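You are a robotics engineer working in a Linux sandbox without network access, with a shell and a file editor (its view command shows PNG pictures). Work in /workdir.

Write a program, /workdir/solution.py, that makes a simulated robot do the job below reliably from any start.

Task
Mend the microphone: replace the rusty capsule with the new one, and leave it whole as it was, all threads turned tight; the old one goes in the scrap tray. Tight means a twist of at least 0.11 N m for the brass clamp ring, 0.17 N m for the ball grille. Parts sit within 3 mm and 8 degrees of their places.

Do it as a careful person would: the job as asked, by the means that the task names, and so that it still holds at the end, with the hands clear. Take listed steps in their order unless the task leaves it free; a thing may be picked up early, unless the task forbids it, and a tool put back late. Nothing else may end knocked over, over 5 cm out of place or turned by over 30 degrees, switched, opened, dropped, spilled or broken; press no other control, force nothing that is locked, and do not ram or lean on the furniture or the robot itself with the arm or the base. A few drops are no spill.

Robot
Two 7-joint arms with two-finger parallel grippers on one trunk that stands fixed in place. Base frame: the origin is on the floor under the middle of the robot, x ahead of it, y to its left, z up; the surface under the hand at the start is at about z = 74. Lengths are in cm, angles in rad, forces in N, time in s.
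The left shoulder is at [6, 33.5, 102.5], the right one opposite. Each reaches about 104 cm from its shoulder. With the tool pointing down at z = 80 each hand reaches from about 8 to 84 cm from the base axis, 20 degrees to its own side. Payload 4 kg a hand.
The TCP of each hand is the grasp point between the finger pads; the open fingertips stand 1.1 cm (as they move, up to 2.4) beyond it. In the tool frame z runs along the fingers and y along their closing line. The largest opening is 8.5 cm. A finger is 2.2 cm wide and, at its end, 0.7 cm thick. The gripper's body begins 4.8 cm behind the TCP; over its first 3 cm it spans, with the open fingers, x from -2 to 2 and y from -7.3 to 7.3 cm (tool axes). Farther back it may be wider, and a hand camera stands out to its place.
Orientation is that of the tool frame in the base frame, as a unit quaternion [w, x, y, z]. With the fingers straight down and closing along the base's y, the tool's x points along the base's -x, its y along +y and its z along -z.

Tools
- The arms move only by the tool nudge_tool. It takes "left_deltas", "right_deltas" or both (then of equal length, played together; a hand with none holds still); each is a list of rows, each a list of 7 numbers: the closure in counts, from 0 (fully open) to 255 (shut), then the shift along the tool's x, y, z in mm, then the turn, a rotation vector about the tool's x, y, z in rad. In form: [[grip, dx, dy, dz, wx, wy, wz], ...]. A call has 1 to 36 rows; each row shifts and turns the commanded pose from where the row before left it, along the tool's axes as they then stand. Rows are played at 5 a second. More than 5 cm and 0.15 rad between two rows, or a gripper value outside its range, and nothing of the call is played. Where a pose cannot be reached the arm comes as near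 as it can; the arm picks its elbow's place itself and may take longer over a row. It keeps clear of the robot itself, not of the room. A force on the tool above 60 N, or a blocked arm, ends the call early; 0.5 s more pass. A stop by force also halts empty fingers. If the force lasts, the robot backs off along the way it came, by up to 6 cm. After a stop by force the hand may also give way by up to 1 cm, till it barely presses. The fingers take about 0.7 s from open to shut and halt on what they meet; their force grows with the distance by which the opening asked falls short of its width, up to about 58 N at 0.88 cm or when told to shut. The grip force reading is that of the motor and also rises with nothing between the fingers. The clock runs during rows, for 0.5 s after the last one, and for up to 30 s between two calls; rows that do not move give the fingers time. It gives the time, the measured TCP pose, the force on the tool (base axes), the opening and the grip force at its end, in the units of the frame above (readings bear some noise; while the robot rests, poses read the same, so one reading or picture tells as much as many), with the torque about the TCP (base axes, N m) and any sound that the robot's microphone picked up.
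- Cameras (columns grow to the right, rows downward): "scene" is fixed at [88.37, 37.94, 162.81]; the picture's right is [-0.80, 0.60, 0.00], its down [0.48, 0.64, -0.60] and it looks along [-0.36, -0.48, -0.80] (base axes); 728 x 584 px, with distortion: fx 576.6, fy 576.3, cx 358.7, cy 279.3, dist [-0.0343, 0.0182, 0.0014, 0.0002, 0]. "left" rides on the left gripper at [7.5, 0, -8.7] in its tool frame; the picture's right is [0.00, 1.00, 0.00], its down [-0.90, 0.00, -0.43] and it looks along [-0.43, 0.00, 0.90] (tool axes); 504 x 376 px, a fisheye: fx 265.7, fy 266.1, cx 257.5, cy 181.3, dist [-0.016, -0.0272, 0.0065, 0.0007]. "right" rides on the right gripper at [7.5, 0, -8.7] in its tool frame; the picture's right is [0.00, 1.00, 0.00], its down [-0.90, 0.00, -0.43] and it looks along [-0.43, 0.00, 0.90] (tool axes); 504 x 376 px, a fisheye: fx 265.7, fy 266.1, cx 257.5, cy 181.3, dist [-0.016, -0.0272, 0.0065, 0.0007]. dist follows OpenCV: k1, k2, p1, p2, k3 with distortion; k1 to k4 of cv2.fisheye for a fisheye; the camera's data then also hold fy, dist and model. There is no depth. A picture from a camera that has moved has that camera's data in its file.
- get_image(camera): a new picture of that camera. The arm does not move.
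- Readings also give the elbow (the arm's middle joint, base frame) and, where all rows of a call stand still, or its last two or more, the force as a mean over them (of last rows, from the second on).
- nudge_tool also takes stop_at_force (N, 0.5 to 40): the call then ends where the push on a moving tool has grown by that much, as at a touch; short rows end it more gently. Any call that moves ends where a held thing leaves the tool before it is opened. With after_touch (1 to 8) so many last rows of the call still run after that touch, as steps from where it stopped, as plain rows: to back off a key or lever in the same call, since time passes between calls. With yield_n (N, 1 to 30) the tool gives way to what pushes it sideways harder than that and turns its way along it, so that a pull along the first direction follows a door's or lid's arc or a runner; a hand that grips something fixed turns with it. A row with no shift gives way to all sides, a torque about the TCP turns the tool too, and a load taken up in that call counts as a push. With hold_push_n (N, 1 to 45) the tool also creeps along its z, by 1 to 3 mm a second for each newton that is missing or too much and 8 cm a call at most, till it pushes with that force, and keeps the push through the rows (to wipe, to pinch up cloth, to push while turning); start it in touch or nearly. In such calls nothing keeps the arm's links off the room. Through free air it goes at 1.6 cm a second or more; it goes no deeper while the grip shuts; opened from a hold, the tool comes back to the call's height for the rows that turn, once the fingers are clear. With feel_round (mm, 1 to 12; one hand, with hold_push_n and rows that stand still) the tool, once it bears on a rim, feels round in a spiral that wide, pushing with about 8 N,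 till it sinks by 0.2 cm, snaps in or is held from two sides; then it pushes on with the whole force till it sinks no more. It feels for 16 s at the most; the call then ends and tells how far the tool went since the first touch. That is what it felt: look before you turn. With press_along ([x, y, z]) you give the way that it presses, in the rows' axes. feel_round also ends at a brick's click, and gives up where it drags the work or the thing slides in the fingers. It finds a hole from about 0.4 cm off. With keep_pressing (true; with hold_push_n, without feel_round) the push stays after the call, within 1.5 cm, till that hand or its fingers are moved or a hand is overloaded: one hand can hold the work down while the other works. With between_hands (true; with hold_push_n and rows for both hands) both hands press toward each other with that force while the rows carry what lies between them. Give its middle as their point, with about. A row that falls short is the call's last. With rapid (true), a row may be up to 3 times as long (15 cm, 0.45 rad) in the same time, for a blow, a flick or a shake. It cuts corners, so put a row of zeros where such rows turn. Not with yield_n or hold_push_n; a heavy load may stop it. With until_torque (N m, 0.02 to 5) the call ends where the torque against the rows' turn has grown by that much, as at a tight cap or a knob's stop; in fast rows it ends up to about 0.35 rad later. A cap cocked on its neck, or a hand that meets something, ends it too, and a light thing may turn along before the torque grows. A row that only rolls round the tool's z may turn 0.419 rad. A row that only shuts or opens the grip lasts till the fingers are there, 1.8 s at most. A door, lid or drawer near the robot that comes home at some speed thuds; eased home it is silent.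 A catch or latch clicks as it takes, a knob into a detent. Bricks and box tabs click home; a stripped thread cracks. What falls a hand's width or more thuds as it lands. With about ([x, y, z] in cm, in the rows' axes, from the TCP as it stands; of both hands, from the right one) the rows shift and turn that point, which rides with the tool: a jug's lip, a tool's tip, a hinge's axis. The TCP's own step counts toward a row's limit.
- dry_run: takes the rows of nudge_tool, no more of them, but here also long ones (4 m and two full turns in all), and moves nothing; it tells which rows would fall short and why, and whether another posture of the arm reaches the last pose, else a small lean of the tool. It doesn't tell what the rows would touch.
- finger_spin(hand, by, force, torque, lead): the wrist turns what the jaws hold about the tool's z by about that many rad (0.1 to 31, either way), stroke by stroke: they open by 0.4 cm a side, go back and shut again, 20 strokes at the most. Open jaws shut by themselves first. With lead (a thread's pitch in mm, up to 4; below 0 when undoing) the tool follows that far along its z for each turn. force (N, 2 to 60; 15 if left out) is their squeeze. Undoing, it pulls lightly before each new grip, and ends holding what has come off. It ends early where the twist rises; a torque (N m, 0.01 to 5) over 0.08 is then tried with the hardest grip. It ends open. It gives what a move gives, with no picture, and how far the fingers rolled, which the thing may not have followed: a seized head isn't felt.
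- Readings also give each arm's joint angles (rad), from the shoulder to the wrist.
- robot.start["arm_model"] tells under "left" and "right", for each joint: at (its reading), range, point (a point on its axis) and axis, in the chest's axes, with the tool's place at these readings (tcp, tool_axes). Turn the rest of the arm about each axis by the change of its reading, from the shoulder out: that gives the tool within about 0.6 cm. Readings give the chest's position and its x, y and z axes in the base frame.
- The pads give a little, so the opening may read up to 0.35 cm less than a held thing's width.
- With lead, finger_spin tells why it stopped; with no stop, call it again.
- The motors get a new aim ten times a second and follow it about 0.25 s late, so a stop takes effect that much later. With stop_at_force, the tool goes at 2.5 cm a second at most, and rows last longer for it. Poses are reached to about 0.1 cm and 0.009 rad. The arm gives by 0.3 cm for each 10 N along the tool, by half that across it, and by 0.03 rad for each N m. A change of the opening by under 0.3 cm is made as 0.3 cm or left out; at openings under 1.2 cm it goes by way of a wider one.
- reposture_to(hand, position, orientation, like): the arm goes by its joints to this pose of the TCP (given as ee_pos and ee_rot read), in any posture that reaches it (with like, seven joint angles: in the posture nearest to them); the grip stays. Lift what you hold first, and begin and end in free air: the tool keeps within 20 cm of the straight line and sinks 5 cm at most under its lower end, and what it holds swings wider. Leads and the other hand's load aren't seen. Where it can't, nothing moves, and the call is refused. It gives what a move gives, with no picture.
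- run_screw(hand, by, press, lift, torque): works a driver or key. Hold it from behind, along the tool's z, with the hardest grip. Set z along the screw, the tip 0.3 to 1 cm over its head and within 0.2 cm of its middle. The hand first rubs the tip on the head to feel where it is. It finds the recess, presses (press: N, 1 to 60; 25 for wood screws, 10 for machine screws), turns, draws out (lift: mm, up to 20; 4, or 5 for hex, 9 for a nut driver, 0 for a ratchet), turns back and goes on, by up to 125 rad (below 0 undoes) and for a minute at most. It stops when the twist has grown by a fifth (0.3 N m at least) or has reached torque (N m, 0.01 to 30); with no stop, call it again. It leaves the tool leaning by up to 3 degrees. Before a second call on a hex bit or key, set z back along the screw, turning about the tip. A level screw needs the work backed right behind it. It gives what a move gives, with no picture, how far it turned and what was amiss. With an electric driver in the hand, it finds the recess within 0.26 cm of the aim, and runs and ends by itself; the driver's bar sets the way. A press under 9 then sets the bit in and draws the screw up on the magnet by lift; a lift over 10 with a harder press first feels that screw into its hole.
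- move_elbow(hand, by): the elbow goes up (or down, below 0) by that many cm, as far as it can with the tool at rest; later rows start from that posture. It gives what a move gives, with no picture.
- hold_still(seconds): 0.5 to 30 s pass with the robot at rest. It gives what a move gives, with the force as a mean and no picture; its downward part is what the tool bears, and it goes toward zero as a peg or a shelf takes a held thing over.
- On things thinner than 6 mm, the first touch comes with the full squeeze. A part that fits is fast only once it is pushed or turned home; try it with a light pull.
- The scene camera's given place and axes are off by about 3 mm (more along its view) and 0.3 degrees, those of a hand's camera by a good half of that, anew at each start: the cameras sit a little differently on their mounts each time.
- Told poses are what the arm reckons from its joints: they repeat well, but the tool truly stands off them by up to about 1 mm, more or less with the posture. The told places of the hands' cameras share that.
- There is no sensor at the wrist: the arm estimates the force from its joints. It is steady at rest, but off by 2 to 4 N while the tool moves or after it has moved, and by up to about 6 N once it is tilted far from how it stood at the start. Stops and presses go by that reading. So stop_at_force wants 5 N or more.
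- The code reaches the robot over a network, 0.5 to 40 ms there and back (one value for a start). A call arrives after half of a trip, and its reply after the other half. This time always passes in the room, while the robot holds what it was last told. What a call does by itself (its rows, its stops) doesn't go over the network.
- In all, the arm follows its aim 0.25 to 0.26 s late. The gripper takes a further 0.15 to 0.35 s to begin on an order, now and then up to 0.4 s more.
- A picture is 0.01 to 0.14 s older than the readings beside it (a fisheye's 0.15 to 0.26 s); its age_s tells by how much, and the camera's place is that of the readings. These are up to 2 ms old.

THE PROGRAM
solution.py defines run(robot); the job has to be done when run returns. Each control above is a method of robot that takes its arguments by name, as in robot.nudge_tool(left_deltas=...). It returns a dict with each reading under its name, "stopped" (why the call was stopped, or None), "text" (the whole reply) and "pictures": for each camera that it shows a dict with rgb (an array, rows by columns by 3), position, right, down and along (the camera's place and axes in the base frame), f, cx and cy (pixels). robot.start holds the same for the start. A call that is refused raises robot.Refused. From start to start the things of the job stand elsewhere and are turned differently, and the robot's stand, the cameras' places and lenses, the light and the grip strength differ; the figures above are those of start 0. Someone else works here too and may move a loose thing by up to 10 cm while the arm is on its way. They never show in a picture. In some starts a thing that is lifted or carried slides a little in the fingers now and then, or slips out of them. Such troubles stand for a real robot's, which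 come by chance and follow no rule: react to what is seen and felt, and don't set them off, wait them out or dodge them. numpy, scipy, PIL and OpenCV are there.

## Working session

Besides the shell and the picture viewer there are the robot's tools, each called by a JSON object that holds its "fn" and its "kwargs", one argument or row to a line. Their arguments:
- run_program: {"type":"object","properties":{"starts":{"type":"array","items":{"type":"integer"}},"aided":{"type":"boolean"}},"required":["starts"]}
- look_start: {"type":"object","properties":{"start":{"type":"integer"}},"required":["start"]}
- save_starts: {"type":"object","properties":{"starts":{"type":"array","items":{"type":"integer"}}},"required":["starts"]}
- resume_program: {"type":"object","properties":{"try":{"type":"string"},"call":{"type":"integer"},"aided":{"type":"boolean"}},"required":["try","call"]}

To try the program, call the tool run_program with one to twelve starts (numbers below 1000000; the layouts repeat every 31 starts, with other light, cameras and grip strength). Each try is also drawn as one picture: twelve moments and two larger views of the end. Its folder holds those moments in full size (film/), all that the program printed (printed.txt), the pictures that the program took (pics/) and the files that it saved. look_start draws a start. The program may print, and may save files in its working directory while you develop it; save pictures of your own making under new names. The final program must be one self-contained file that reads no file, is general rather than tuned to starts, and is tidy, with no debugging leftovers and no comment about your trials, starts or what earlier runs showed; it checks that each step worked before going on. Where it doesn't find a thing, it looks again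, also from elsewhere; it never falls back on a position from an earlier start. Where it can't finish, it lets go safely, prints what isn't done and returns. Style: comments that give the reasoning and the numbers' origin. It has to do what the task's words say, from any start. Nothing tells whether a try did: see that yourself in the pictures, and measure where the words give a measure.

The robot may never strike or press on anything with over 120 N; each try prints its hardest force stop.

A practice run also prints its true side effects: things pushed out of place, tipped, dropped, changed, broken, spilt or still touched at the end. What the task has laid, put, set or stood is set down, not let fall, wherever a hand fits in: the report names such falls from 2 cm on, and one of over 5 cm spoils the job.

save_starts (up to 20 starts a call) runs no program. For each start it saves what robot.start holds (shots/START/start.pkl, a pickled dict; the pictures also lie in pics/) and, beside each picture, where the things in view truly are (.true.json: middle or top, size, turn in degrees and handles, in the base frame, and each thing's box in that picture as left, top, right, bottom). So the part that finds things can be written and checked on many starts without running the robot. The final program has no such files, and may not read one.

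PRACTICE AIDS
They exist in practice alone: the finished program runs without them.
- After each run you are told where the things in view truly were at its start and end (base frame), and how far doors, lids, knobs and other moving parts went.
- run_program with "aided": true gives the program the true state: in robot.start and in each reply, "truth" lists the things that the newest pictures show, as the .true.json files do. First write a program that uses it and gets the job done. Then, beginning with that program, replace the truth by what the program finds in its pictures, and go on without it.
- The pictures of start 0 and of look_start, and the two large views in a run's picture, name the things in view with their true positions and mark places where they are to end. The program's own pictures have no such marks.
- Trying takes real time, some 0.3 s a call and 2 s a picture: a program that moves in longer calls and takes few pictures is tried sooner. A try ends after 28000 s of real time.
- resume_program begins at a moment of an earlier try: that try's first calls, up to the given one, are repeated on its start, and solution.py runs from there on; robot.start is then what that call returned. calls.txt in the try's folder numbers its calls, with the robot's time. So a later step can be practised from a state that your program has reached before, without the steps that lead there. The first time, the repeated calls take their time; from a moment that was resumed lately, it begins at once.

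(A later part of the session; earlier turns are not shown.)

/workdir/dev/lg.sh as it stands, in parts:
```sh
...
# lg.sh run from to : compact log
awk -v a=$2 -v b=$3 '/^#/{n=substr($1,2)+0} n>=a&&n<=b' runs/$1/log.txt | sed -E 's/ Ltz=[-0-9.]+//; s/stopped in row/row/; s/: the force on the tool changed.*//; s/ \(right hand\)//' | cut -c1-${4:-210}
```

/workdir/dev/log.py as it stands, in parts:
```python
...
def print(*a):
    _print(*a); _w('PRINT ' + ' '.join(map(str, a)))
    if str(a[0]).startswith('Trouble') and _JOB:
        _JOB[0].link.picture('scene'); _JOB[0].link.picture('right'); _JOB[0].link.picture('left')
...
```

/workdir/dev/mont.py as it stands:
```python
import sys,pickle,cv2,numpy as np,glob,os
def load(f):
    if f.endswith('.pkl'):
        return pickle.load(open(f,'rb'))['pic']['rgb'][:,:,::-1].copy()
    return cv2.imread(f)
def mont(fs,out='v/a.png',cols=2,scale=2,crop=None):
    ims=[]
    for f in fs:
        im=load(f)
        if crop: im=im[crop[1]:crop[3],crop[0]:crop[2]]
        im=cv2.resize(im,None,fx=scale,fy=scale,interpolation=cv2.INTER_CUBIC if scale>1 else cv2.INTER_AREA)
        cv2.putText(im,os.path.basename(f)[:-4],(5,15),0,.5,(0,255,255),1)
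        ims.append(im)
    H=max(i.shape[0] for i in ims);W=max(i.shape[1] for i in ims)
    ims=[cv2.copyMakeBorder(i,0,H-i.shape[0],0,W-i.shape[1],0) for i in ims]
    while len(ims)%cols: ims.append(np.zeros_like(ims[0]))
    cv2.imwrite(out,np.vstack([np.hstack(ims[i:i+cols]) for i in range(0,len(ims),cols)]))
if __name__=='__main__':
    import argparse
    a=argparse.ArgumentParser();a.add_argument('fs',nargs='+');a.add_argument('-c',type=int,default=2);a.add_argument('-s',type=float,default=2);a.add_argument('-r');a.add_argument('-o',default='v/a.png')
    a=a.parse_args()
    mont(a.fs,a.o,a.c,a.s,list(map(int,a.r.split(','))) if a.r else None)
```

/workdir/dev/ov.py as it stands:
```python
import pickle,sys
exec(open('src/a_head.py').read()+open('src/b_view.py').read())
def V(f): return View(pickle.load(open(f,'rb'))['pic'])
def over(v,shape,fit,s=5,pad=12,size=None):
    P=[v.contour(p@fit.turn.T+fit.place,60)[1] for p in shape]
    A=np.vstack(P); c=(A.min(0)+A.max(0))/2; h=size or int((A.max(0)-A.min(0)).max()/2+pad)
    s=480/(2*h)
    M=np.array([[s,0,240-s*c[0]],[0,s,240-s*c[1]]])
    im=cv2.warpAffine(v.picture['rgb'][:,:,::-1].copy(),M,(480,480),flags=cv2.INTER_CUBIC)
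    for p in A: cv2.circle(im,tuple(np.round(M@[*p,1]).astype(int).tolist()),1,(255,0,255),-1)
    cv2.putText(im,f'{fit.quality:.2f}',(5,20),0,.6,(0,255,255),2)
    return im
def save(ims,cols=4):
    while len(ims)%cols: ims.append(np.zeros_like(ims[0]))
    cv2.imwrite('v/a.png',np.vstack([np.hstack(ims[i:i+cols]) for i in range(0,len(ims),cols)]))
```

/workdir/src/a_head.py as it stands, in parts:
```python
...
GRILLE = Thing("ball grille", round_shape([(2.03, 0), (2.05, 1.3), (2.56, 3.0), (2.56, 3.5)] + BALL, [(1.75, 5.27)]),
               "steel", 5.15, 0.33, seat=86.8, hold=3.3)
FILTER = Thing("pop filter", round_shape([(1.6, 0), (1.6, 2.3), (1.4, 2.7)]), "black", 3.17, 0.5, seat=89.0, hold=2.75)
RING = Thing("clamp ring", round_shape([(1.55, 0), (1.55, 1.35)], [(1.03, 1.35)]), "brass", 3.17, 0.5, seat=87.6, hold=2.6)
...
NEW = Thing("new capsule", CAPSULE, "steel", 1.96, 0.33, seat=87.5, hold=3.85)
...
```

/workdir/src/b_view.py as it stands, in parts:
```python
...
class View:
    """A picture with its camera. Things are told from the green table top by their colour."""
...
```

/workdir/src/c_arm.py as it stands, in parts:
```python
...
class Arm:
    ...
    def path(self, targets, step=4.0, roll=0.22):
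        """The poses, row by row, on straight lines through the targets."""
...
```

```bash
cd /workdir && grep -h "remove:filter/take_off:filter R" runs/02[35]_start*/log.txt | cut -c1-200; grep -h "mount:filter/lower_on:filter R" runs/025_start*/log.txt | cut -c1-200;  awk '/mount:filter/{f=1} f' runs/025_start103/log.txt | sed -E 's/ Ltz=[-0-9.]+//; s/stopped in row/row/; s/: the force on the tool changed.*one//; s/ \(right hand\)//; s/[NHR]\[[^ ]* ?//g' | cut -c1-230 | head -40; awk '/mount:filter/{f=1} f' runs/025_start112/log.txt | sed -E 's/ Ltz=[-0-9.]+//; s/stopped in row/row/; s/: the force on the tool changed.*one//; s/ \(right hand\)//; s/[NHR]\[[^ ]* ?//g' | cut -c1-230 | head -12
```

```text
#38 t=90.9 (12) remove:filter/take_off:filter R p=[64.07,0.77,95.76] j7=-0.47 f=[0.8,0.9,-1.0] tz=-0.23 w=3.15 ff=34.3 Lz=83.33 Lfz=-4.6 Ltz=0.2 TRUTH H[64.1,1.0,82.0]y90t0
#43 t=106.5 (9) remove:filter/take_off:filter R p=[64.02,6.09,95.75] j7=-0.59 f=[1.3,0.3,-0.8] tz=0.1 w=3.2 ff=31.0 Lz=83.29 Lfz=-3.4 Ltz=-0.18
#36 t=88.0 (9) remove:filter/take_off:filter R p=[69.18,-13.96,95.65] j7=-0.31 f=[-1.6,0.6,-1.1] tz=0.0 w=3.17 ff=39.4 Lz=83.29 Lfz=-1.5 Ltz=-0.22
#38 t=89.9 (10) remove:filter/take_off:filter R p=[59.13,5.95,95.72] j7=-0.62 f=[1.4,1.2,-0.2] tz=0.06 w=3.16 ff=47.1 Lz=83.22 Lfz=-1.7 Ltz=0.43
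#44 t=113.0 (9) remove:filter/take_off:filter R p=[59.0,-4.16,95.83] j7=-0.51 f=[-1.5,-2.0,0.0] tz=-0.15 w=3.15 ff=30.6 Lz=83.13 Lfz=0.2 Ltz=-0.04
#43 t=102.9 (14) remove:filter/take_off:filter R p=[59.16,-3.79,95.57] j7=-0.29 f=[-0.4,0.2,-0.6] tz=0.04 w=3.16 ff=34.0 Lz=83.33 Lfz=-0.5 Ltz=0.42
#39 t=103.8 (11) remove:filter/take_off:filter R p=[63.92,-14.02,95.86] j7=-0.41 f=[-0.7,-1.4,0.7] tz=-0.2 w=3.15 ff=27.9 Lz=83.29 Lfz=-0.9 Ltz=0.15
#41 t=98.9 (12) remove:filter/take_off:filter R p=[59.01,-14.07,95.81] j7=-0.49 f=[0.6,-0.8,-1.9] tz=-0.05 w=3.15 ff=35.7 Lz=83.19 Lfz=-0.4 Ltz=-0.04
#36 t=90.2 (16) remove:filter/take_off:filter R p=[68.95,-9.06,95.7] j7=-0.31 f=[-1.0,-0.4,-0.4] tz=0.02 w=3.17 ff=29.6 Lz=83.29 Lfz=0.5 Ltz=-0.09
#36 t=87.1 (12) remove:filter/take_off:filter R p=[59.02,6.0,92.22] j7=-0.61 f=[1.9,-0.3,-2.0] tz=0.02 w=3.16 ff=46.5 Lz=83.8 Lfz=-0.3 Ltz=0.29 STOP stopped in row 4 (right hand): the force on the too
#45 t=95.5 (13) remove:filter/take_off:filter R p=[58.99,5.99,92.49] j7=-0.61 f=[1.5,-1.1,-2.9] tz=-0.13 w=3.16 ff=46.4 Lz=84.48 Lfz=-0.1 Ltz=0.27 STOP stopped in row 5 (right hand): the force on the 
#54 t=103.9 (13) remove:filter/take_off:filter R p=[58.96,6.0,92.33] j7=-0.61 f=[1.4,-1.9,-1.5] tz=-0.11 w=3.12 ff=46.6 Lz=85.04 Lfz=0.2 Ltz=0.45 STOP stopped in row 4 (right hand): the force on the t
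#63 t=112.1 (9) remove:filter/take_off:filter R p=[58.98,5.98,92.32] j7=-0.62 f=[1.5,-0.6,-2.5] tz=-0.02 w=3.12 ff=46.8 Lz=85.55 Lfz=0.1 Ltz=0.25 STOP stopped in row 4 (right hand): the force on the t
#72 t=120.5 (14) remove:filter/take_off:filter R p=[58.97,6.02,92.62] j7=-0.62 f=[1.3,-0.5,-2.5] tz=0.0 w=3.04 ff=41.7 Lz=86.24 Lfz=0.2 Ltz=0.37 STOP stopped in row 5 (right hand): the force on the to
#207 t=394.4 (7) mount:filter/lower_on:filter R p=[59.19,-3.97,94.36] j7=0.85 f=[-1.5,0.2,0.9] tz=0.12 w=2.73 ff=3.0 Lz=83.32 Lfz=-0.7 Ltz=0.2 TRUTH F[59.1,-4.0,93.0]y153t0
#208 t=397.5 (30) mount:filter/lower_on:filter R p=[59.12,-3.94,91.66] j7=0.84 f=[-0.5,-1.2,1.9] tz=0.14 w=3.15 ff=20.7 Lz=83.32 Lfz=-0.3 Ltz=0.26 STOP stopped in row 12 (right hand): the force on the
#184 t=355.6 (5) mount:filter/lower_on:filter R p=[59.04,-3.89,94.39] j7=1.09 f=[1.3,-0.9,0.6] tz=0.04 w=2.65 ff=3.4 Lz=83.36 Lfz=0.1 Ltz=0.19 TRUTH F[59.0,-4.0,93.0]y93t0
#185 t=357.4 (11) mount:filter/lower_on:filter R p=[59.03,-3.86,93.5] j7=1.09 f=[1.1,-0.1,-1.1] tz=0.04 w=3.08 ff=48.1 Lz=83.36 Lfz=0.4 Ltz=0.16 STOP stopped in row 6 (right hand): the force on the to
#186 t=359.8 (18) mount:filter/lower_on:filter R p=[59.05,-3.9,91.52] j7=1.10 f=[1.5,-0.5,0.6] tz=-0.08 w=3.16 ff=23.3 Lz=83.36 Lfz=-0.4 Ltz=0.05 STOP stopped in row 8 (right hand): the force on the t
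#164 t=338.8 (5) mount:filter/lower_on:filter R p=[64.01,-13.86,94.42] j7=-1.37 f=[0.6,-0.7,-1.2] tz=-0.07 w=2.76 ff=2.5 Lz=83.27 Lfz=0.0 Ltz=0.17 TRUTH F[64.0,-13.9,92.9]y89t0
#165 t=341.6 (16) mount:filter/lower_on:filter R p=[64.01,-13.85,91.81] j7=-1.37 f=[-1.3,-0.1,0.8] tz=0.03 w=3.15 ff=18.4 Lz=83.27 Lfz=-0.1 Ltz=0.14 STOP stopped in row 11 (right hand): the force on t
#161 t=323.9 (4) mount:filter/lower_on:filter R p=[59.07,-14.03,94.48] j7=0.94 f=[1.5,-1.4,-0.3] tz=-0.03 w=2.66 ff=2.5 Lz=83.44 Lfz=-1.3 Ltz=-0.19 TRUTH F[59.0,-14.1,93.2]y92t0
#162 t=325.6 (10) mount:filter/lower_on:filter R p=[59.02,-14.04,93.4] j7=0.94 f=[0.6,-1.2,-0.5] tz=-0.06 w=3.11 ff=19.2 Lz=83.44 Lfz=-1.2 Ltz=-0.18 STOP stopped in row 6 (right hand): the force on th
#163 t=328.0 (10) mount:filter/lower_on:filter R p=[59.08,-13.94,91.53] j7=0.93 f=[0.6,-1.6,0.7] tz=-0.05 w=3.15 ff=25.7 Lz=83.44 Lfz=-1.2 Ltz=-0.17 STOP stopped in row 8 (right hand): the force on th
#191 t=379.3 (9) mount:filter/lower_on:filter R p=[68.91,-8.95,94.43] j7=1.12 f=[-2.1,1.2,0.9] tz=-0.09 w=2.67 ff=3.1 Lz=83.33 Lfz=0.6 Ltz=-0.07 TRUTH F[68.9,-8.9,93.0]y90t0
#192 t=382.4 (22) mount:filter/lower_on:filter R p=[68.99,-8.97,91.69] j7=1.10 f=[-2.6,0.6,2.5] tz=-0.2 w=3.17 ff=19.8 Lz=83.33 Lfz=0.7 Ltz=0.08 STOP stopped in row 12 (right hand): the force on the t
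#157 t=323.4 (6) mount:filter/fetch:filter/search/travel R p=[62.37,-29.79,95.68] j7=0.23 f=[0.3,-1.5,1.9] tz=-0.1 w=8.53 ff=0.0 Lz=83.36 Lfz=-0.7 TRUTH 
#158 PIC right mount:filter/fetch:filter/search 
     find pop filter [ 62.32 -29.76  74.  ] q=1.00
     find ball grille [ 53.37 -24.27  74.  ] q=0.48
#159 t=325.5 (7) mount:filter/fetch:filter/travel R p=[62.28,-29.76,80.85] j7=0.32 f=[1.4,0.3,0.3] tz=-0.1 w=8.53 ff=0.0 Lz=83.36 Lfz=0.2 TRUTH 
#160 PIC right mount:filter/fetch:filter 
     fit fetch [ 62.32 -29.76  74.  ] -> [ 62.2  -29.78  74.  ] q=1.00
#161 t=328.2 (9) mount:filter/fetch:filter R p=[62.21,-29.78,76.78] j7=0.34 f=[-0.8,-1.1,2.1] tz=0.03 w=5.24 ff=0.1 Lz=83.36 Lfz=-0.3 TRUTH 
#162 t=329.4 (4) mount:filter/fetch:filter/grip:filter R p=[62.19,-29.76,76.84] j7=0.34 f=[-0.5,-0.2,0.1] tz=0.01 w=2.81 ff=2.4 Lz=83.36 Lfz=-0.5
#163 t=332.2 (13) mount:filter/fetch:filter R p=[62.26,-29.77,76.83] j7=1.63 f=[0.2,-1.3,0.0] tz=0.01 w=4.35 ff=0.0 Lz=83.36 Lfz=-0.3
#164 t=334.1 (9) mount:filter/fetch:filter/grip:filter R p=[62.26,-29.78,76.84] j7=1.63 f=[0.0,-1.4,0.2] tz=-0.06 w=2.81 ff=2.2 Lz=83.36 Lfz=-0.4 STOP row 1: the held thing left the tool; the commanded pose is now the measured one
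#165 PIC right mount:filter/fetch:filter 
#166 t=335.1 (5) mount:filter/fetch:filter R p=[62.24,-29.78,79.86] j7=1.62 f=[1.7,-1.6,-0.2] tz=-0.09 w=4.35 ff=0.0 Lz=83.36 Lfz=-0.4 TRUTH F[62.0,-29.8,75.4]y93t0
PRINT Trouble: the pop filter has left the fingers.
#167 PIC scene  
#168 PIC right  
#169 PIC left  
#170 t=336.4 (5) recover:filter R p=[62.25,-29.77,79.81] j7=1.62 f=[1.5,-1.9,0.0] tz=-0.08 w=6.37 ff=0.0 Lz=83.36 Lfz=-0.4
#171 t=338.2 (8) recover:filter/travel R p=[62.24,-29.8,95.48] j7=1.60 f=[2.4,-3.2,-0.4] tz=0.01 w=6.37 ff=0.1 Lz=83.36 Lfz=-1.0
#172 t=340.5 (9) mount:filter/fetch:filter/search/travel R p=[62.24,-29.75,95.48] j7=0.19 f=[1.8,-1.9,-0.6] tz=-0.06 w=8.53 ff=0.0 Lz=83.36 Lfz=-0.4
#173 PIC right mount:filter/fetch:filter/search 
     find pop filter [ 62.29 -29.7   74.  ] q=1.00
     find ball grille [ 53.34 -24.22  74.  ] q=0.45
#174 t=342.5 (9) mount:filter/fetch:filter/travel R p=[62.24,-29.72,80.77] j7=0.27 f=[0.7,-1.6,1.7] tz=-0.11 w=8.53 ff=0.1 Lz=83.36 Lfz=0.0 TRUTH 
#175 PIC right mount:filter/fetch:filter 
     fit fetch [ 62.29 -29.7   74.  ] -> [ 62.2  -29.77  74.  ] q=1.00
#176 t=345.2 (12) mount:filter/fetch:filter R p=[62.24,-29.78,76.64] j7=0.29 f=[0.5,-1.8,-0.2] tz=-0.13 w=5.24 ff=0.0 Lz=83.36 Lfz=-0.3 TRUTH 
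#177 t=346.6 (8) mount:filter/fetch:filter/grip:filter R p=[62.25,-29.79,76.68] j7=0.29 f=[0.8,-1.7,0.2] tz=-0.13 w=2.81 ff=2.0 Lz=83.36 Lfz=-0.3 TRUTH F[62.0,-29.9,75.4]y94t0 
#178 t=349.3 (15) mount:filter/fetch:filter R p=[62.2,-29.76,76.69] j7=1.57 f=[-0.9,-0.9,1.0] tz=-0.05 w=4.35 ff=0.0 Lz=83.36 Lfz=-0.3
#179 t=350.5 (6) mount:filter/fetch:filter/grip:filter R p=[62.21,-29.76,76.71] j7=1.56 f=[-1.1,-0.4,1.3] tz=-0.03 w=2.59 ff=4.0 Lz=83.36 Lfz=-0.3 TRUTH F[62.1,-29.8,75.4]y93t0
#180 PIC right mount:filter/fetch:filter 
#181 t=351.6 (7) mount:filter/fetch:filter R p=[62.14,-29.79,79.69] j7=1.55 f=[0.5,-0.6,0.1] tz=-0.12 w=2.65 ff=3.7 Lz=83.36 Lfz=-0.2 TRUTH F[62.1,-29.9,78.3]y93t0
#182 t=354.7 (20) mount:filter/lower_on:filter/travel R p=[58.88,-3.8,95.54] j7=1.09 f=[1.3,-1.5,-2.1] tz=0.02 w=2.65 ff=4.0 Lz=83.36 Lfz=0.0 TRUTH F[58.8,-3.9,94.2]y93t0
#183 PIC right mount:filter/lower_on:filter 
     fit lower_on [58.88 -3.82 92.79] -> [58.9  -3.59 92.79] q=0.29
#184 t=355.6 (5) mount:filter/lower_on:filter R p=[59.04,-3.89,94.39] j7=1.09 f=[1.3,-0.9,0.6] tz=0.04 w=2.65 ff=3.4 Lz=83.36 Lfz=0.1 TRUTH F[59.0,-4.0,93.0]y93t0
#185 t=357.4 (11) mount:filter/lower_on:filter R p=[59.03,-3.86,93.5] j7=1.09 f=[1.1,-0.1,-1.1] tz=0.04 w=3.08 ff=48.1 Lz=83.36 Lfz=0.4 STOP row 6: the force on the tool changed by as much as was asked; the commanded pose now lies
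#186 t=359.8 (18) mount:filter/lower_on:filter R p=[59.05,-3.9,91.52] j7=1.10 f=[1.5,-0.5,0.6] tz=-0.08 w=3.16 ff=23.3 Lz=83.36 Lfz=-0.4 STOP row 8: the force on the tool changed by as much as was asked; the commanded pose now lie
#187 t=360.9 (8) mount:filter R p=[59.05,-3.9,91.52] j7=1.10 f=[1.3,-0.7,-0.2] tz=-0.08 w=5.13 ff=0.0 Lz=83.36 Lfz=-0.4 TRUTH F[59.0,-4.0,90.4]y92t0
#188 t=362.1 (8) mount:filter/travel R p=[58.96,-3.87,95.51] j7=1.09 f=[2.6,-2.2,-0.2] tz=-0.11 w=5.13 ff=0.2 Lz=83.36 Lfz=-0.8
#168 t=350.0 (10) mount:filter/fetch:filter/search/travel R p=[67.51,-40.07,95.62] j7=0.11 f=[-1.4,1.2,0.8] tz=0.01 w=8.51 ff=0.1 Lz=83.33 Lfz=1.5
#169 PIC right mount:filter/fetch:filter/search 
     find pop filter [ 67.39 -40.11  74.  ] q=0.99
     find ball grille [ 74.32 -23.16  74.  ] q=0.61
#170 t=352.2 (9) mount:filter/fetch:filter/travel R p=[67.42,-40.14,80.78] j7=0.11 f=[-2.7,0.6,-0.5] tz=0.11 w=8.51 ff=0.0 Lz=83.33 Lfz=0.2
#171 PIC right mount:filter/fetch:filter 
     fit fetch [ 67.39 -40.11  74.  ] -> [ 67.28 -39.96  74.  ] q=0.99
#172 t=354.8 (11) mount:filter/fetch:filter R p=[67.34,-39.97,76.72] j7=0.10 f=[-2.1,1.0,1.7] tz=-0.02 w=5.25 ff=0.0 Lz=83.33 Lfz=0.2
#173 t=356.7 (7) mount:filter/fetch:filter/grip:filter R p=[67.3,-39.99,76.62] j7=0.11 f=[-1.9,0.6,0.5] tz=-0.11 w=3.07 ff=0.6 Lz=83.33 Lfz=0.0
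PRINT Trouble: the pop filter wasn't gripped.
#174 PIC scene  
#175 PIC right  
```

```bash
cd /workdir && cat > dev/bias.py <<'E'
import glob,sys,os
exec(open('dev/ov.py').read())
NM={'filter':('black pop filter',FILTER),'grille':('ball grille',GRILLE),'ring':('brass clamp ring',RING),'capsule':('new capsule',NEW)}
for run in sys.argv[1:]:
    print(run,[l.split('camera')[1].strip() for l in open(run+'/log.txt') if 'calibrated' in l])
    for f in sorted(glob.glob(run+'/p*.pkl')):
        d=pickle.load(open(f,'rb')); w=d['where']
        if not d['truth'] or 'right_ee_pos' not in d['now']: continue
        last=w.split('/')[-1]
        if not last.startswith(('fetch:','lower_on:')) or d['pic']['rgb'].shape[0]!=376: continue
        name,part=NM[last.split(':')[1]]
        t=[x for x in d['truth'] if x['name']==name]
        if not t: continue
        tcp=np.array(d['now']['right_ee_pos']); A=Rotation.from_quat(np.roll(d['now']['right_ee_rot'],-1)).as_matrix()
        if np.linalg.norm(tcp-d['pic']['position'])>13: continue
        v=View(d['pic'],tcp+A@d['camera'])
        foot=np.array(t[0]['centre'])-[0,0,part.height/2]
        if last.startswith('fetch'): foot[2]=74.9 if part is NEW else 74
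        fit=v.fit(part.shape,foot)
        print('  ',os.path.basename(f),last.ljust(18),'h',round(tcp[2]-foot[2],1),'err(tool)',(A.T@(fit.place-foot))[:2].round(2),'true off',(A.T@(foot-tcp))[:2].round(2),'q',round(fit.quality,2))
E
python3 dev/bias.py runs/025_start101 runs/025_start103 runs/025_start106 runs/025_start108 runs/025_start112
python3 - <<'E'
import pickle,os,numpy as np
for s in sorted(map(int,os.listdir('/workdir/shots'))):
    d=pickle.load(open(f'/workdir/shots/{s}/start.pkl','rb'))
    print(s,'L',np.round(d['left_joint angles'],1),np.round(d['left_ee_pos']),'R',np.round(d['right_joint angles'],1),np.round(d['right_ee_pos']))
E
```

```text
runs/025_start101 ['[ 7.58  0.27 -9.12]', '[ 7.58  0.26 -9.09]']
   p108.pkl fetch:capsule      h 7.9 err(tool) [0.14 0.07] true off [-0.16  0.05] q 0.39
   p113.pkl fetch:capsule      h 3.8 err(tool) [-0.11 -0.14] true off [-0.    0.12] q 0.56
   p116.pkl lower_on:capsule   h 3.8 err(tool) [-0.16 -0.11] true off [0.04 0.1 ] q 0.52
   p131.pkl fetch:ring         h 6.5 err(tool) [0.04 0.01] true off [-0.17  0.03] q 0.96
   p136.pkl fetch:ring         h 2.5 err(tool) [-0.15  0.07] true off [ 0.07 -0.07] q 0.73
   p139.pkl lower_on:ring      h 2.5 err(tool) [-0.19 -0.  ] true off [ 0.16 -0.01] q 0.73
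   p161.pkl fetch:filter       h 6.8 err(tool) [ 0.27 -0.05] true off [-0.27 -0.35] q 1.0
   p174.pkl fetch:filter       h 6.7 err(tool) [0.29 0.01] true off [-0.3  -0.02] q 0.99
   p185.pkl fetch:filter       h 6.8 err(tool) [0.3 0. ] true off [-0.37  0.06] q 1.0
   p198.pkl fetch:filter       h 6.8 err(tool) [ 0.38 -0.03] true off [-0.33 -0.  ] q 1.0
   p203.pkl fetch:filter       h 2.7 err(tool) [-0.11  0.28] true off [ 0.02 -0.12] q 0.58
   p206.pkl lower_on:filter    h 2.6 err(tool) [ 0.   -0.06] true off [ 0.03 -0.1 ] q 0.34
   p215.pkl fetch:grille       h 7.2 err(tool) [ 0.34 -0.  ] true off [ 0.07 -0.26] q 0.59
   p218.pkl fetch:grille       h 3.3 err(tool) [-0.01 -0.04] true off [-0.38 -0.01] q 0.49
   p221.pkl lower_on:grille    h 3.3 err(tool) [-0.2   0.01] true off [-0.25 -0.03] q 0.53
   p235.pkl fetch:grille       h 7.3 err(tool) [ 0.36 -0.  ] true off [-0.12 -0.03] q 0.6
   p238.pkl fetch:grille       h 3.3 err(tool) [-0.01  0.02] true off [-0.33 -0.02] q 0.48
   p241.pkl lower_on:grille    h 3.4 err(tool) [-0.23  0.06] true off [-0.2  -0.01] q 0.48
runs/025_start103 ['[ 7.81  0.08 -8.87]', '[ 7.83  0.13 -8.78]']
   p105.pkl fetch:capsule      h 7.8 err(tool) [ 0.05 -0.23] true off [-0.05  0.29] q 0.49
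   p110.pkl fetch:capsule      h 3.8 err(tool) [0.14 0.13] true off [-0.09 -0.08] q 0.54
   p113.pkl lower_on:capsule   h 3.8 err(tool) [0.16 0.03] true off [-0.09 -0.02] q 0.62
   p131.pkl fetch:ring         h 6.5 err(tool) [0.16 0.02] true off [-0.04  0.02] q 0.97
   p136.pkl fetch:ring         h 2.6 err(tool) [ 0.02 -0.14] true off [-0.02  0.14] q 0.76
   p139.pkl lower_on:ring      h 2.5 err(tool) [-0.02  0.1 ] true off [ 0.02 -0.06] q 0.77
   p160.pkl fetch:filter       h 6.8 err(tool) [ 0.2  -0.02] true off [-0.25  0.03] q 1.0
   p165.pkl fetch:filter       h 2.8 err(tool) [0.02 0.26] true off [-0.03 -0.06] q 0.54
   p175.pkl fetch:filter       h 6.8 err(tool) [ 0.2  -0.03] true off [-0.24  0.11] q 1.0
   p180.pkl fetch:filter       h 2.7 err(tool) [ 0.   -0.01] true off [-0.04 -0.11] q 0.35
   p183.pkl lower_on:filter    h 2.7 err(tool) [0.35 0.11] true off [-0.08 -0.08] q 0.32
   p193.pkl fetch:grille       h 7.2 err(tool) [ 0.2  -0.08] true off [-0.04  0.26] q 0.48
   p196.pkl fetch:grille       h 3.3 err(tool) [ 0.19 -0.05] true off [-0.24  0.1 ] q 0.47
   p199.pkl lower_on:grille    h 3.4 err(tool) [-0.    0.11] true off [-0.11 -0.04] q 0.53
runs/025_start106 ['[ 7.75 -0.07 -8.99]', '[ 7.71 -0.03 -9.05]']
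   p102.pkl fetch:capsule      h 7.8 err(tool) [ 0.   -0.01] true off [-0.13 -0.07] q 0.47
   p107.pkl fetch:capsule      h 3.9 err(tool) [-0.05  0.1 ] true off [-0.06 -0.08] q 0.44
   p110.pkl lower_on:capsule   h 3.9 err(tool) [0.02 0.05] true off [-0.09 -0.02] q 0.59
   p126.pkl fetch:ring         h 6.5 err(tool) [0.05 0.06] true off [-0.11  0.01] q 0.97
   p131.pkl fetch:ring         h 2.5 err(tool) [-0.08  0.05] true off [-0.02 -0.03] q 0.62
   p134.pkl lower_on:ring      h 2.5 err(tool) [-0.12  0.11] true off [ 0.02 -0.08] q 0.73
   p155.pkl fetch:filter       h 6.8 err(tool) [-0.01  0.02] true off [-0.11  0.02] q 1.0
   p160.pkl fetch:filter       h 2.9 err(tool) [-0.07  0.12] true off [0.03 0.06] q 0.43
   p163.pkl lower_on:filter    h 2.9 err(tool) [-0.09 -0.21] true off [0.05 0.08] q 0.26
   p172.pkl fetch:grille       h 7.3 err(tool) [-0.03  0.01] true off [-0.16  0.14] q 0.38
   p177.pkl fetch:grille       h 3.3 err(tool) [0.01 0.05] true off [-0.07 -0.02] q 0.5
   p180.pkl lower_on:grille    h 3.3 err(tool) [-0.16  0.08] true off [ 0.01 -0.03] q 0.44
runs/025_start108 ['[ 7.44 -0.05 -8.81]', '[ 7.46 -0.   -8.79]']
   p103.pkl fetch:capsule      h 7.9 err(tool) [-0.05  0.  ] true off [-0.01  0.18] q 0.53
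   p108.pkl fetch:capsule      h 3.8 err(tool) [-0.04  0.02] true off [0.05 0.01] q 0.46
   p111.pkl lower_on:capsule   h 3.9 err(tool) [-0.15 -0.01] true off [0.07 0.06] q 0.47
   p125.pkl fetch:ring         h 6.6 err(tool) [-0.01  0.  ] true off [-0.01  0.12] q 0.96
   p128.pkl fetch:ring         h 2.6 err(tool) [-0.1  -0.06] true off [0.   0.08] q 0.77
   p131.pkl lower_on:ring      h 2.6 err(tool) [-0.02 -0.03] true off [-0.05  0.02] q 0.75
   p152.pkl fetch:filter       h 6.9 err(tool) [ 0.08 -0.12] true off [-0.17  0.11] q 1.0
   p157.pkl fetch:filter       h 2.8 err(tool) [-0.02 -0.13] true off [-0.02  0.01] q 0.37
   p160.pkl lower_on:filter    h 2.6 err(tool) [0.07 0.22] true off [-0.04  0.01] q 0.35
   p170.pkl fetch:grille       h 7.2 err(tool) [-0.07 -0.11] true off [0.32 0.1 ] q 0.6
   p175.pkl fetch:grille       h 3.3 err(tool) [ 0.06 -0.02] true off [-0.03  0.02] q 0.47
   p178.pkl lower_on:grille    h 3.4 err(tool) [0.01 0.05] true off [-0.02 -0.02] q 0.49
runs/025_start112 ['[ 7.4   0.39 -8.77]', '[ 7.35  0.4  -8.87]']
   p103.pkl fetch:capsule      h 7.9 err(tool) [ 0.06 -0.02] true off [-0.05 -0.03] q 0.47
   p108.pkl fetch:capsule      h 3.9 err(tool) [-0.17  0.06] true off [ 0.04 -0.06] q 0.55
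   p111.pkl lower_on:capsule   h 3.9 err(tool) [-0.12  0.03] true off [ 0.02 -0.06] q 0.58
   p130.pkl fetch:ring         h 6.5 err(tool) [-0.01 -0.03] true off [-0.13 -0.01] q 0.99
   p135.pkl fetch:ring         h 2.6 err(tool) [-0.15 -0.07] true off [-0.03  0.04] q 0.71
   p138.pkl lower_on:ring      h 2.5 err(tool) [-0.15  0.01] true off [-0.   -0.03] q 0.75
   p171.pkl fetch:filter       h 6.8 err(tool) [-0.12 -0.04] true off [ 0.01 -0.15] q 0.99
   p182.pkl fetch:filter       h 6.8 err(tool) [ 0.12 -0.02] true off [-0.12  0.09] q 1.0
   p187.pkl fetch:filter       h 2.8 err(tool) [-0.13  0.2 ] true off [-0.02 -0.05] q 0.53
   p190.pkl lower_on:filter    h 2.8 err(tool) [-0.09 -0.26] true off [-0.01 -0.  ] q 0.29
   p199.pkl fetch:grille       h 7.4 err(tool) [0.07 0.05] true off [-0.08 -0.04] q 0.38
   p204.pkl fetch:grille       h 3.3 err(tool) [-0.16  0.06] true off [ 0.05 -0.06] q 0.48
   p207.pkl lower_on:grille    h 3.3 err(tool) [-0.16  0.03] true off [0.03 0.04] q 0.4
0 L [ 0.   0.2 -0.5  1.4  0.1  1.6  2.6] [ 43.  17. 113.] R [ 0.3  0.  -0.3  1.4  0.   1.7  2.6] [ 34. -16. 117.]
1 L [-0.3  0.2 -0.7  1.5  0.1  1.5  2.7] [ 40.  22. 110.] R [-0.1  0.3 -0.7  1.4  0.2  1.6  2.6] [ 42. -18. 113.]
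2 L [ 0.2  0.1 -0.4  1.4  0.   1.7  2.6] [ 34.  15. 116.] R [-0.4  0.3 -1.   1.4  0.2  1.6  2.6] [ 41. -20. 114.]
3 L [ 0.   0.3 -0.6  1.4  0.2  1.5  2.5] [ 44.  15. 110.] R [-0.4  0.2 -0.9  1.5  0.2  1.5  2.6] [ 41. -21. 109.]
4 L [ 0.1  0.4 -0.6  1.4  0.2  1.4  2.5] [ 44.  12. 108.] R [ 0.4  0.1 -0.2  1.4  0.   1.7  2.5] [ 35. -14. 116.]
5 L [ 0.4  0.2 -0.4  1.3  0.1  1.6  2.4] [ 37.   7. 115.] R [ 2.2 -0.5  1.3  1.5  0.5  1.8  2.3] [ 39. -25. 116.]
6 L [-0.2  0.4 -0.9  1.4  0.3  1.5  2.4] [ 43.  15. 110.] R [-0.8  0.5 -1.4  1.4  0.5  1.6  2.6] [ 45. -31. 112.]
7 L [ 0.2  0.4 -0.4  1.3  0.2  1.5  2.5] [ 45.  10. 108.] R [-0.8  0.4 -1.6  1.5  0.4  1.7  2.4] [ 39. -24. 114.]
8 L [ 0.   0.3 -0.5  1.3  0.1  1.6  2.6] [ 43.  17. 113.] R [-0.3  0.3 -1.   1.5  0.3  1.5  2.5] [ 42. -18. 110.]
9 L [ 0.6  0.3 -0.1  1.2  0.   1.7  2.4] [ 37.   6. 117.] R [-0.7  0.5 -1.4  1.4  0.5  1.6  2.5] [ 46. -29. 109.]
10 L [ 0.   0.3 -0.5  1.5  0.1  1.4  2.6] [ 43.  17. 108.] R [-0.2  0.3 -0.9  1.4  0.2  1.5  2.5] [ 43. -17. 111.]
11 L [ 0.1  0.3 -0.6  1.3  0.2  1.6  2.5] [ 44.  13. 112.] R [ 0.5  0.1 -0.1  1.4  0.   1.7  2.6] [ 35. -14. 117.]
12 L [-0.1  0.1 -0.4  1.6  0.   1.5  2.8] [ 40.  23. 110.] R [-0.   0.3 -0.7  1.4  0.2  1.4  2.5] [ 44. -14. 107.]
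13 L [ 0.4  0.6 -0.3  0.9  0.2  1.7  2.5] [ 54.   6. 109.] R [-0.7  0.6 -1.4  1.4  0.6  1.6  2.4] [ 47. -27. 108.]
14 L [ 2.1 -0.4  1.3  1.6  0.4  1.6  2.4] [ 38.  26. 113.] R [ 0.7  0.2 -0.   1.3  0.   1.6  2.4] [ 37.  -7. 115.]
15 L [ 0.4  0.6 -0.3  0.8  0.2  1.8  2.6] [ 54.   7. 112.] R [-0.8  0.5 -1.7  1.4  0.5  1.7  2.4] [ 39. -24. 114.]
16 L [ 0.1  0.3 -0.4  1.3  0.1  1.6  2.6] [ 43.  15. 114.] R [-0.5  0.3 -1.1  1.5  0.3  1.5  2.5] [ 41. -20. 109.]
17 L [ 0.5  0.2 -0.2  1.3  0.   1.7  2.5] [ 36.  10. 116.] R [-0.1  0.3 -0.8  1.4  0.2  1.5  2.5] [ 43. -17. 109.]
18 L [ 2.3 -0.6  1.2  1.5  0.6  1.8  2.2] [ 38.  25. 116.] R [ 0.3  0.4 -0.4  1.2  0.1  1.6  2.5] [ 45.  -9. 110.]
19 L [ 0.5  0.1 -0.1  1.3  0.   1.7  2.5] [ 36.  11. 118.] R [-0.5  0.2 -0.9  1.4  0.2  1.7  2.7] [ 40. -22. 116.]
20 L [ 0.6  0.4 -0.1  1.   0.   1.7  2.5] [ 46.   5. 115.] R [-0.9  0.4 -1.6  1.5  0.4  1.7  2.4] [ 39. -25. 114.]
21 L [-0.2  0.3 -0.4  1.5  0.1  1.4  2.9] [ 46.  28. 107.] R [-0.1  0.3 -0.8  1.4  0.2  1.4  2.5] [ 43. -15. 108.]
22 L [ 0.5  0.1 -0.1  1.4  0.   1.6  2.5] [ 36.  12. 115.] R [-0.5  0.3 -1.1  1.4  0.2  1.6  2.6] [ 41. -21. 115.]
23 L [ 0.5  0.5 -0.3  0.9  0.1  1.8  2.4] [ 46.   5. 116.] R [ 2.1 -0.5  1.2  1.6  0.5  1.7  2.3] [ 38. -27. 114.]
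24 L [ 0.3  0.4 -0.4  1.1  0.1  1.6  2.5] [ 45.   9. 113.] R [-0.7  0.6 -1.5  1.4  0.6  1.6  2.4] [ 47. -28. 109.]
25 L [-0.1  0.2 -0.7  1.4  0.1  1.6  2.6] [ 42.  19. 112.] R [-0.2  0.3 -0.8  1.4  0.2  1.5  2.5] [ 43. -16. 109.]
26 L [-0.5  0.4 -1.2  1.5  0.4  1.5  2.4] [ 41.  20. 108.] R [ 0.   0.3 -0.6  1.4  0.2  1.5  2.6] [ 43. -16. 111.]
27 L [ 0.2  0.3 -0.4  1.2  0.1  1.6  2.5] [ 44.  12. 113.] R [ 2.2 -0.5  1.3  1.5  0.5  1.8  2.3] [ 39. -25. 115.]
28 L [ 0.2  0.3 -0.4  1.4  0.1  1.5  2.5] [ 44.  12. 108.] R [ 0.1  0.1 -0.5  1.4  0.   1.7  2.6] [ 34. -15. 116.]
29 L [-0.2  0.3 -0.9  1.5  0.3  1.5  2.5] [ 43.  17. 108.] R [-0.4  0.3 -1.   1.4  0.2  1.6  2.5] [ 42. -19. 112.]
30 L [ 0.6  0.1 -0.   1.3  0.   1.7  2.5] [ 36.  11. 117.] R [-0.8  0.5 -1.3  1.5  0.4  1.5  2.6] [ 45. -30. 108.]
```

```bash
cd /workdir && python3 dev/mont.py runs/025_start118/p038.pkl runs/025_start118/p039.pkl -s 2 -c 2
```

```text
(no output)
```

View /workdir/v/a.png

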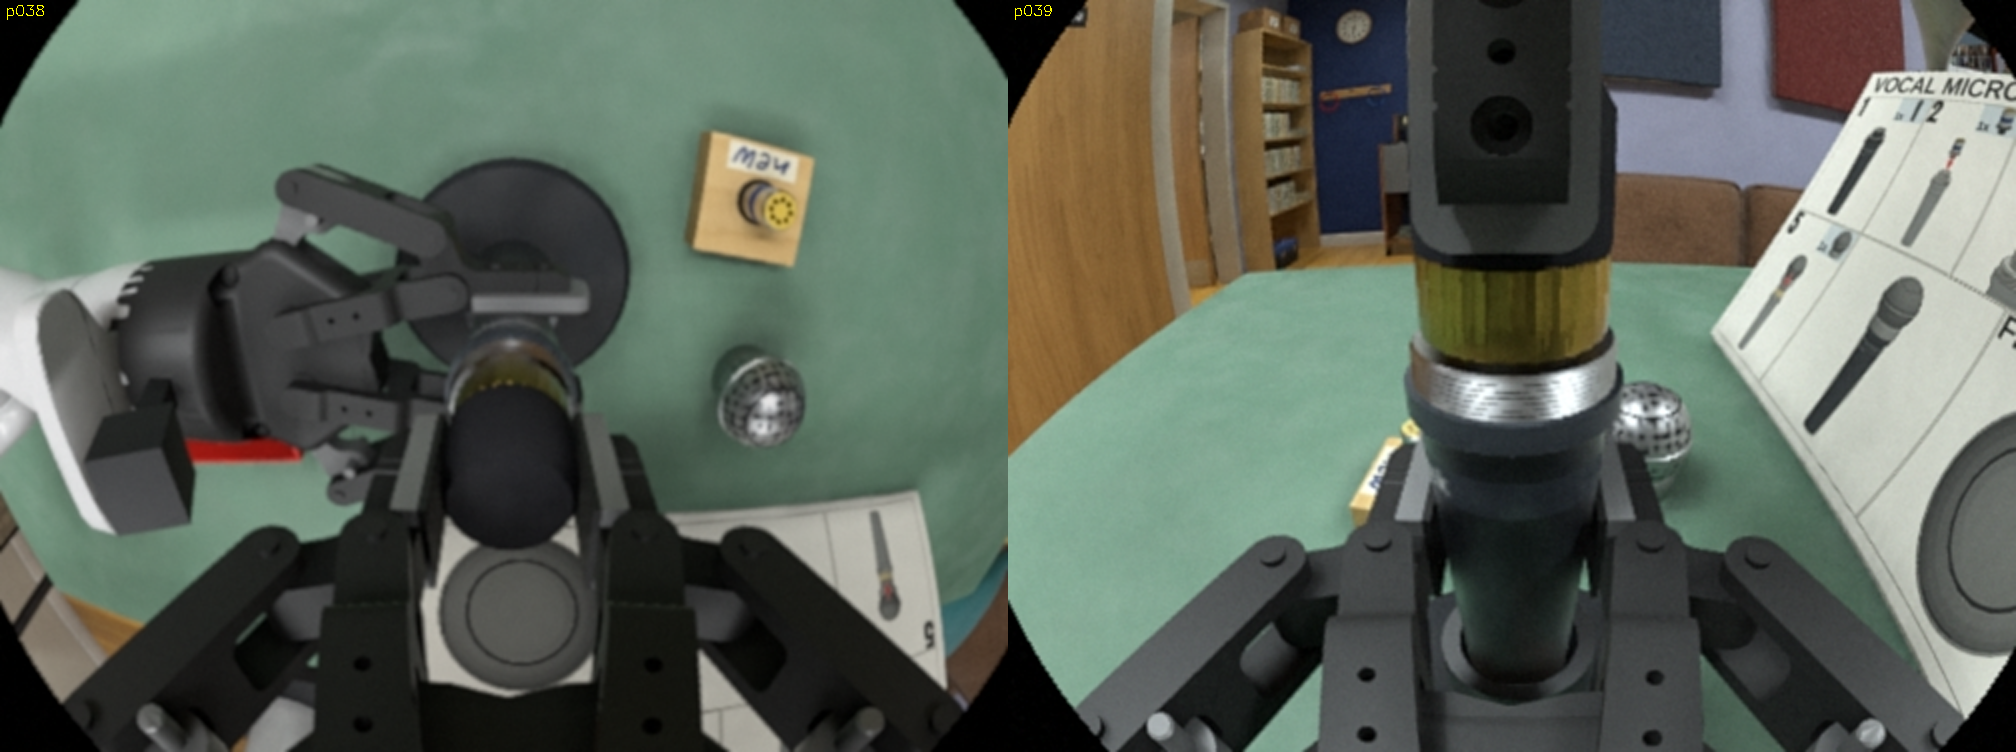

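```bash
cd /workdir && python3 - <<'E'
import pickle,glob
for s in (101,103,106,108,112):
    print(s,[pickle.load(open(f,'rb'))['pic'].get('age_s') for f in sorted(glob.glob(f'runs/025_start{s}/p*.pkl'))][:40])
d=pickle.load(open('runs/025_start101/p161.pkl','rb')); print(d['pic'].keys(), d['now'].keys())
for s in (101,103,106,108,112,118):
    J=pickle.load(open(f'runs/025_start{s}/joints.pk','rb'))['J']
    import numpy as np
    L=np.array([j[2] for j in J]);R=np.array([j[3] for j in J])
    print(s,'L',L.min(0).round(1),L.max(0).round(1),'R',R.min(0).round(1),R.max(0).round(1))
    print('   L rest',np.round(J[0][2],2),' R',np.round(J[1][3],2))
E
cat dev/fake.py | head -120
```

```text
101 [0.25, 0.24, 0.227, 0.232, 0.249, 0.238, 0.242, 0.233, 0.239, 0.236, 0.245, 0.246, 0.237, 0.22, 0.245, 0.243, 0.242, 0.231, 0.248, 0.246, 0.23, 0.224, 0.222, 0.245, 0.249, 0.25, 0.244, 0.235, 0.245, 0.247, 0.249, 0.244, 0.239, 0.047, 0.222, 0.198, 0.221, 0.223, 0.041, 0.249]
103 [0.222, 0.228, 0.211, 0.219, 0.224, 0.224, 0.224, 0.231, 0.215, 0.209, 0.225, 0.231, 0.204, 0.209, 0.231, 0.212, 0.234, 0.203, 0.22, 0.223, 0.217, 0.209, 0.218, 0.216, 0.212, 0.223, 0.21, 0.226, 0.21, 0.233, 0.21, 0.207, 0.229, 0.214, 0.205, 0.142, 0.231, 0.17, 0.204, 0.233]
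106 [0.154, 0.164, 0.159, 0.16, 0.16, 0.175, 0.161, 0.176, 0.182, 0.157, 0.186, 0.176, 0.186, 0.172, 0.168, 0.183, 0.186, 0.175, 0.176, 0.169, 0.182, 0.162, 0.171, 0.157, 0.158, 0.165, 0.164, 0.186, 0.179, 0.156, 0.163, 0.184, 0.174, 0.168, 0.165, 0.179, 0.167, 0.171, 0.184, 0.16]
108 [0.173, 0.173, 0.191, 0.168, 0.17, 0.177, 0.19, 0.166, 0.186, 0.177, 0.188, 0.189, 0.193, 0.189, 0.184, 0.198, 0.183, 0.166, 0.191, 0.194, 0.169, 0.18, 0.169, 0.167, 0.185, 0.193, 0.179, 0.166, 0.18, 0.191, 0.199, 0.193, 0.167, 0.192, 0.171, 0.197, 0.196, 0.17, 0.168, 0.175]
112 [0.238, 0.249, 0.223, 0.223, 0.24, 0.252, 0.237, 0.234, 0.247, 0.253, 0.244, 0.251, 0.242, 0.242, 0.232, 0.246, 0.251, 0.242, 0.227, 0.234, 0.24, 0.249, 0.239, 0.249, 0.222, 0.23, 0.251, 0.243, 0.225, 0.231, 0.24, 0.246, 0.255, 0.092, 0.223, 0.193, 0.24, 0.232, 0.242, 0.235]
dict_keys(['position', 'right', 'down', 'along', 'f', 'cx', 'cy', 'fy', 'dist', 'model', 'age_s', 'rgb']) dict_keys(['stopped', 'text', 'clock', 'left_ee_pos', 'left_ee_rot', 'left_contact_force', 'left_torque', 'left_opening', 'left_finger_force', 'left_joint angles', 'left_elbow', 'right_ee_pos', 'right_ee_rot', 'right_contact_force', 'right_torque', 'right_opening', 'right_finger_force', 'right_joint angles', 'right_elbow', "right joints allow a turn about the tool's z of", 'chest position', 'chest axes', 'taken', 'truth'])
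101 L [-0.5  0.2 -0.6  1.3 -1.2  1.   1.8] [-0.2  1.5 -0.1  1.5  0.   1.7  2.7] R [-0.2  0.2 -0.8  0.4 -0.4  0.7 -2.8] [0.8 1.3 0.6 1.7 0.7 1.7 2.6]
   L rest [-0.31  0.21 -0.09  1.29  0.01  1.65  1.78]  R [ 0.25  0.84 -0.66  0.86  0.48  1.56  2.4 ]
103 L [-0.4  0.2 -0.6  1.3 -1.3  1.1  1.8] [-0.2  1.4 -0.   1.5  0.   1.7  2.7] R [ 0.1  0.  -0.3  0.3 -0.9  0.7 -3. ] [1.  1.3 1.2 1.8 0.2 1.7 2.6]
   L rest [-0.25  0.21 -0.02  1.29  0.    1.64  1.8 ]  R [ 0.46  0.77 -0.07  0.85  0.05  1.52  2.62]
106 L [ 0.   0.2 -0.1  1.1 -1.7  1.3  1.9] [ 0.2  1.4  0.6  1.3 -0.1  1.7  2.6] R [-0.9  0.6 -1.6  0.6 -0.3  0.8 -2.8] [0.5 1.2 0.4 1.5 1.  1.7 2.5]
   L rest [ 0.25  0.22  0.64  1.31 -0.14  1.66  1.94]  R [-0.01  0.99 -1.15  0.8   0.88  1.71  2.43]
108 L [-0.4  0.2 -0.8  1.3 -1.3  0.9  1.8] [-0.1  1.5 -0.1  1.5  0.   1.6  2.7] R [-0.6  0.5 -1.2  0.6 -0.3  0.7 -2.7] [0.6 1.2 0.4 1.7 0.8 1.6 2.6]
   L rest [-0.3   0.21 -0.09  1.29  0.01  1.64  1.78]  R [-0.07  0.83 -1.    1.07  0.66  1.54  2.38]
112 L [-0.1  0.2 -0.2  0.8 -1.5  1.3  1.9] [ 0.1  1.5  0.4  1.3 -0.1  1.6  2.4] R [-0.7  0.6 -1.4  0.3 -0.8  1.  -3.1] [0.7 1.3 0.9 1.5 0.9 1.9 2.7]
   L rest [ 0.09  0.21  0.43  1.3  -0.09  1.65  1.89]  R [ 0.26  1.12 -0.98  0.27  0.9   1.86  2.65]
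118 L [-0.7  0.2 -0.8  1.3 -0.9  1.1  1.7] [-0.5  1.5 -0.3  1.4  0.1  1.6  2.5] R [-0.   0.4 -0.8  0.5 -0.3  0.8 -2.6] [0.8 1.1 0.4 1.5 0.7 1.7 2.5]
   L rest [-0.48  0.22 -0.34  1.28  0.08  1.64  1.72]  R [ 0.52  1.   -0.57  0.46  0.48  1.73  2.37]
# kinematic stand-in: checks row limits and code paths only
import sys,pickle,glob,numpy as np
exec(''.join(open(f).read() for f in sorted(glob.glob('src/[a-z]_*.py'))))
S=int(sys.argv[1]) if len(sys.argv)>1 else 0
def ctx():
    f,names,part=sys._getframe(1),[],None
    while f:
        names.append(f.f_code.co_name); part=part or f.f_locals.get('part') if isinstance(f.f_locals.get('part'),Thing) or part else None; f=f.f_back
    return names,part
class Fake:
    class Refused(Exception): pass
    def __init__(s):
        s.start=pickle.load(open(f'shots/{S}/start.pkl','rb')); s.now=dict(s.start); s.t=0; s.n=0; s.pics=0
        s.p={k:np.array(s.start[k+'_ee_pos']) for k in('left','right')}; s.R={k:DOWN.copy() for k in s.p}; s.j7=s.start['right_joint angles'][6]; s.turned=0; s.jaws={k:8.5 for k in s.p}
    def get_image(s,camera): s.pics+=1; s.t+=.4; return {'pictures':s.start['pictures']}
    def hold_still(s,seconds): return s.now
    def nudge_tool(s,**a):
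        names,part=ctx(); stopped=None; s.n+=1; s.t+=.6; text=''; tz=0
        if 'scrap' in names: part=OLD
        if 'plug_in' in names: part=NEW
        for k in s.p:
            rows=a.get(k+'_deltas')
            if rows is None: continue
            assert 1<=len(rows)<=36
            for r in rows:
                d,w=np.array(r[1:4])/10,np.array(r[4:])
                assert 0<=r[0]<=255 and length(d)<=5 and (length(w)<=.15 or (length(d)<=.1 and length(w[:2])<.02 and length(w)<.419)),(names,r)
                s.p[k]=s.p[k]+s.R[k]@d; s.R[k]=s.R[k]@rot(w); s.t+=.2
                j=8.5*(1-r[0]/255)
                if abs(j-s.jaws[k])>.01 and length(d)+length(w)<1e-5: s.t+=.6
                s.jaws[k]=j
                if k=='right':
                    s.j7-=w[2]; assert abs(s.j7)<3.06,(names,s.j7)
                    if 'stop_at_force' in a and ('set_down' in names or 'lower_on' in names):
                        floor=(part.seat+.1 if 'lower_on' in names else TRAY_FLOOR if 'scrap' in names else TABLE)+part.hold
                        if s.p[k][2]<floor: stopped='force'; break
                    if 'until_torque' in a:
                        s.turned+=w[2]
                        if s.turned>13: stopped='torque'; s.turned=0; break
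            W=HANDLE_WIDTH if k=='left' else part.width if part else 0
            if k=='right' and 'screw_on' in names and s.turned==0 and s.jaws[k]<W: tz=.4
            s.now.update({k+'_ee_pos':list(s.p[k]),k+'_ee_rot':list(np.roll(Rotation.from_matrix(s.R[k]).as_quat(),1)),k+'_opening':max(W,s.jaws[k]),k+'_finger_force':50*(s.jaws[k]<W),k+'_torque':[0,0,2*tz]})
        if len(a)>=2 and 'unplug' in names: text='heard: pop'
        if 'push_home' in names: text='heard: snap'
        s.now.update({'right_joint angles':[0]*6+[s.j7],'stopped':stopped,'text':text}); return dict(s.now)
_init=View.__init__; _cache={}
def init(self,pic,eye=None):
    if id(pic) not in _cache: _init(self,pic); _cache[id(pic)]=dict(self.__dict__)
    self.__dict__.update(_cache[id(pic)]); self.eye=self.eye.copy()
View.__init__=init
_fit=View.fit
def fit(self,shape,place,turn=np.eye(3),*a,**k):
    return _fit(self,shape,place,turn,*a,**k) if sys._getframe(1).f_code.co_name=='find' else Fit(np.array(place,float),turn,.9)
View.fit=fit
_find=View.find; _fc={}
def find(self,t):
    if t in (STAND,BLOCK,TRAY):
        k=(id(self.picture),t)
        if k not in _fc: _fc[k]=_find(self,t)
        return _fc[k] or Fit(at(job.places.get(t,(60,0)),74),np.eye(3),.9)
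    return Fit(at(job.places[t],74),np.eye(3),.9)
View.find=find; Job.in_tray=lambda *a: True
r=Fake(); job=Job(r); job.run(); print('ok',r.n,'calls',r.pics,'pictures',round(r.t),'s')
```

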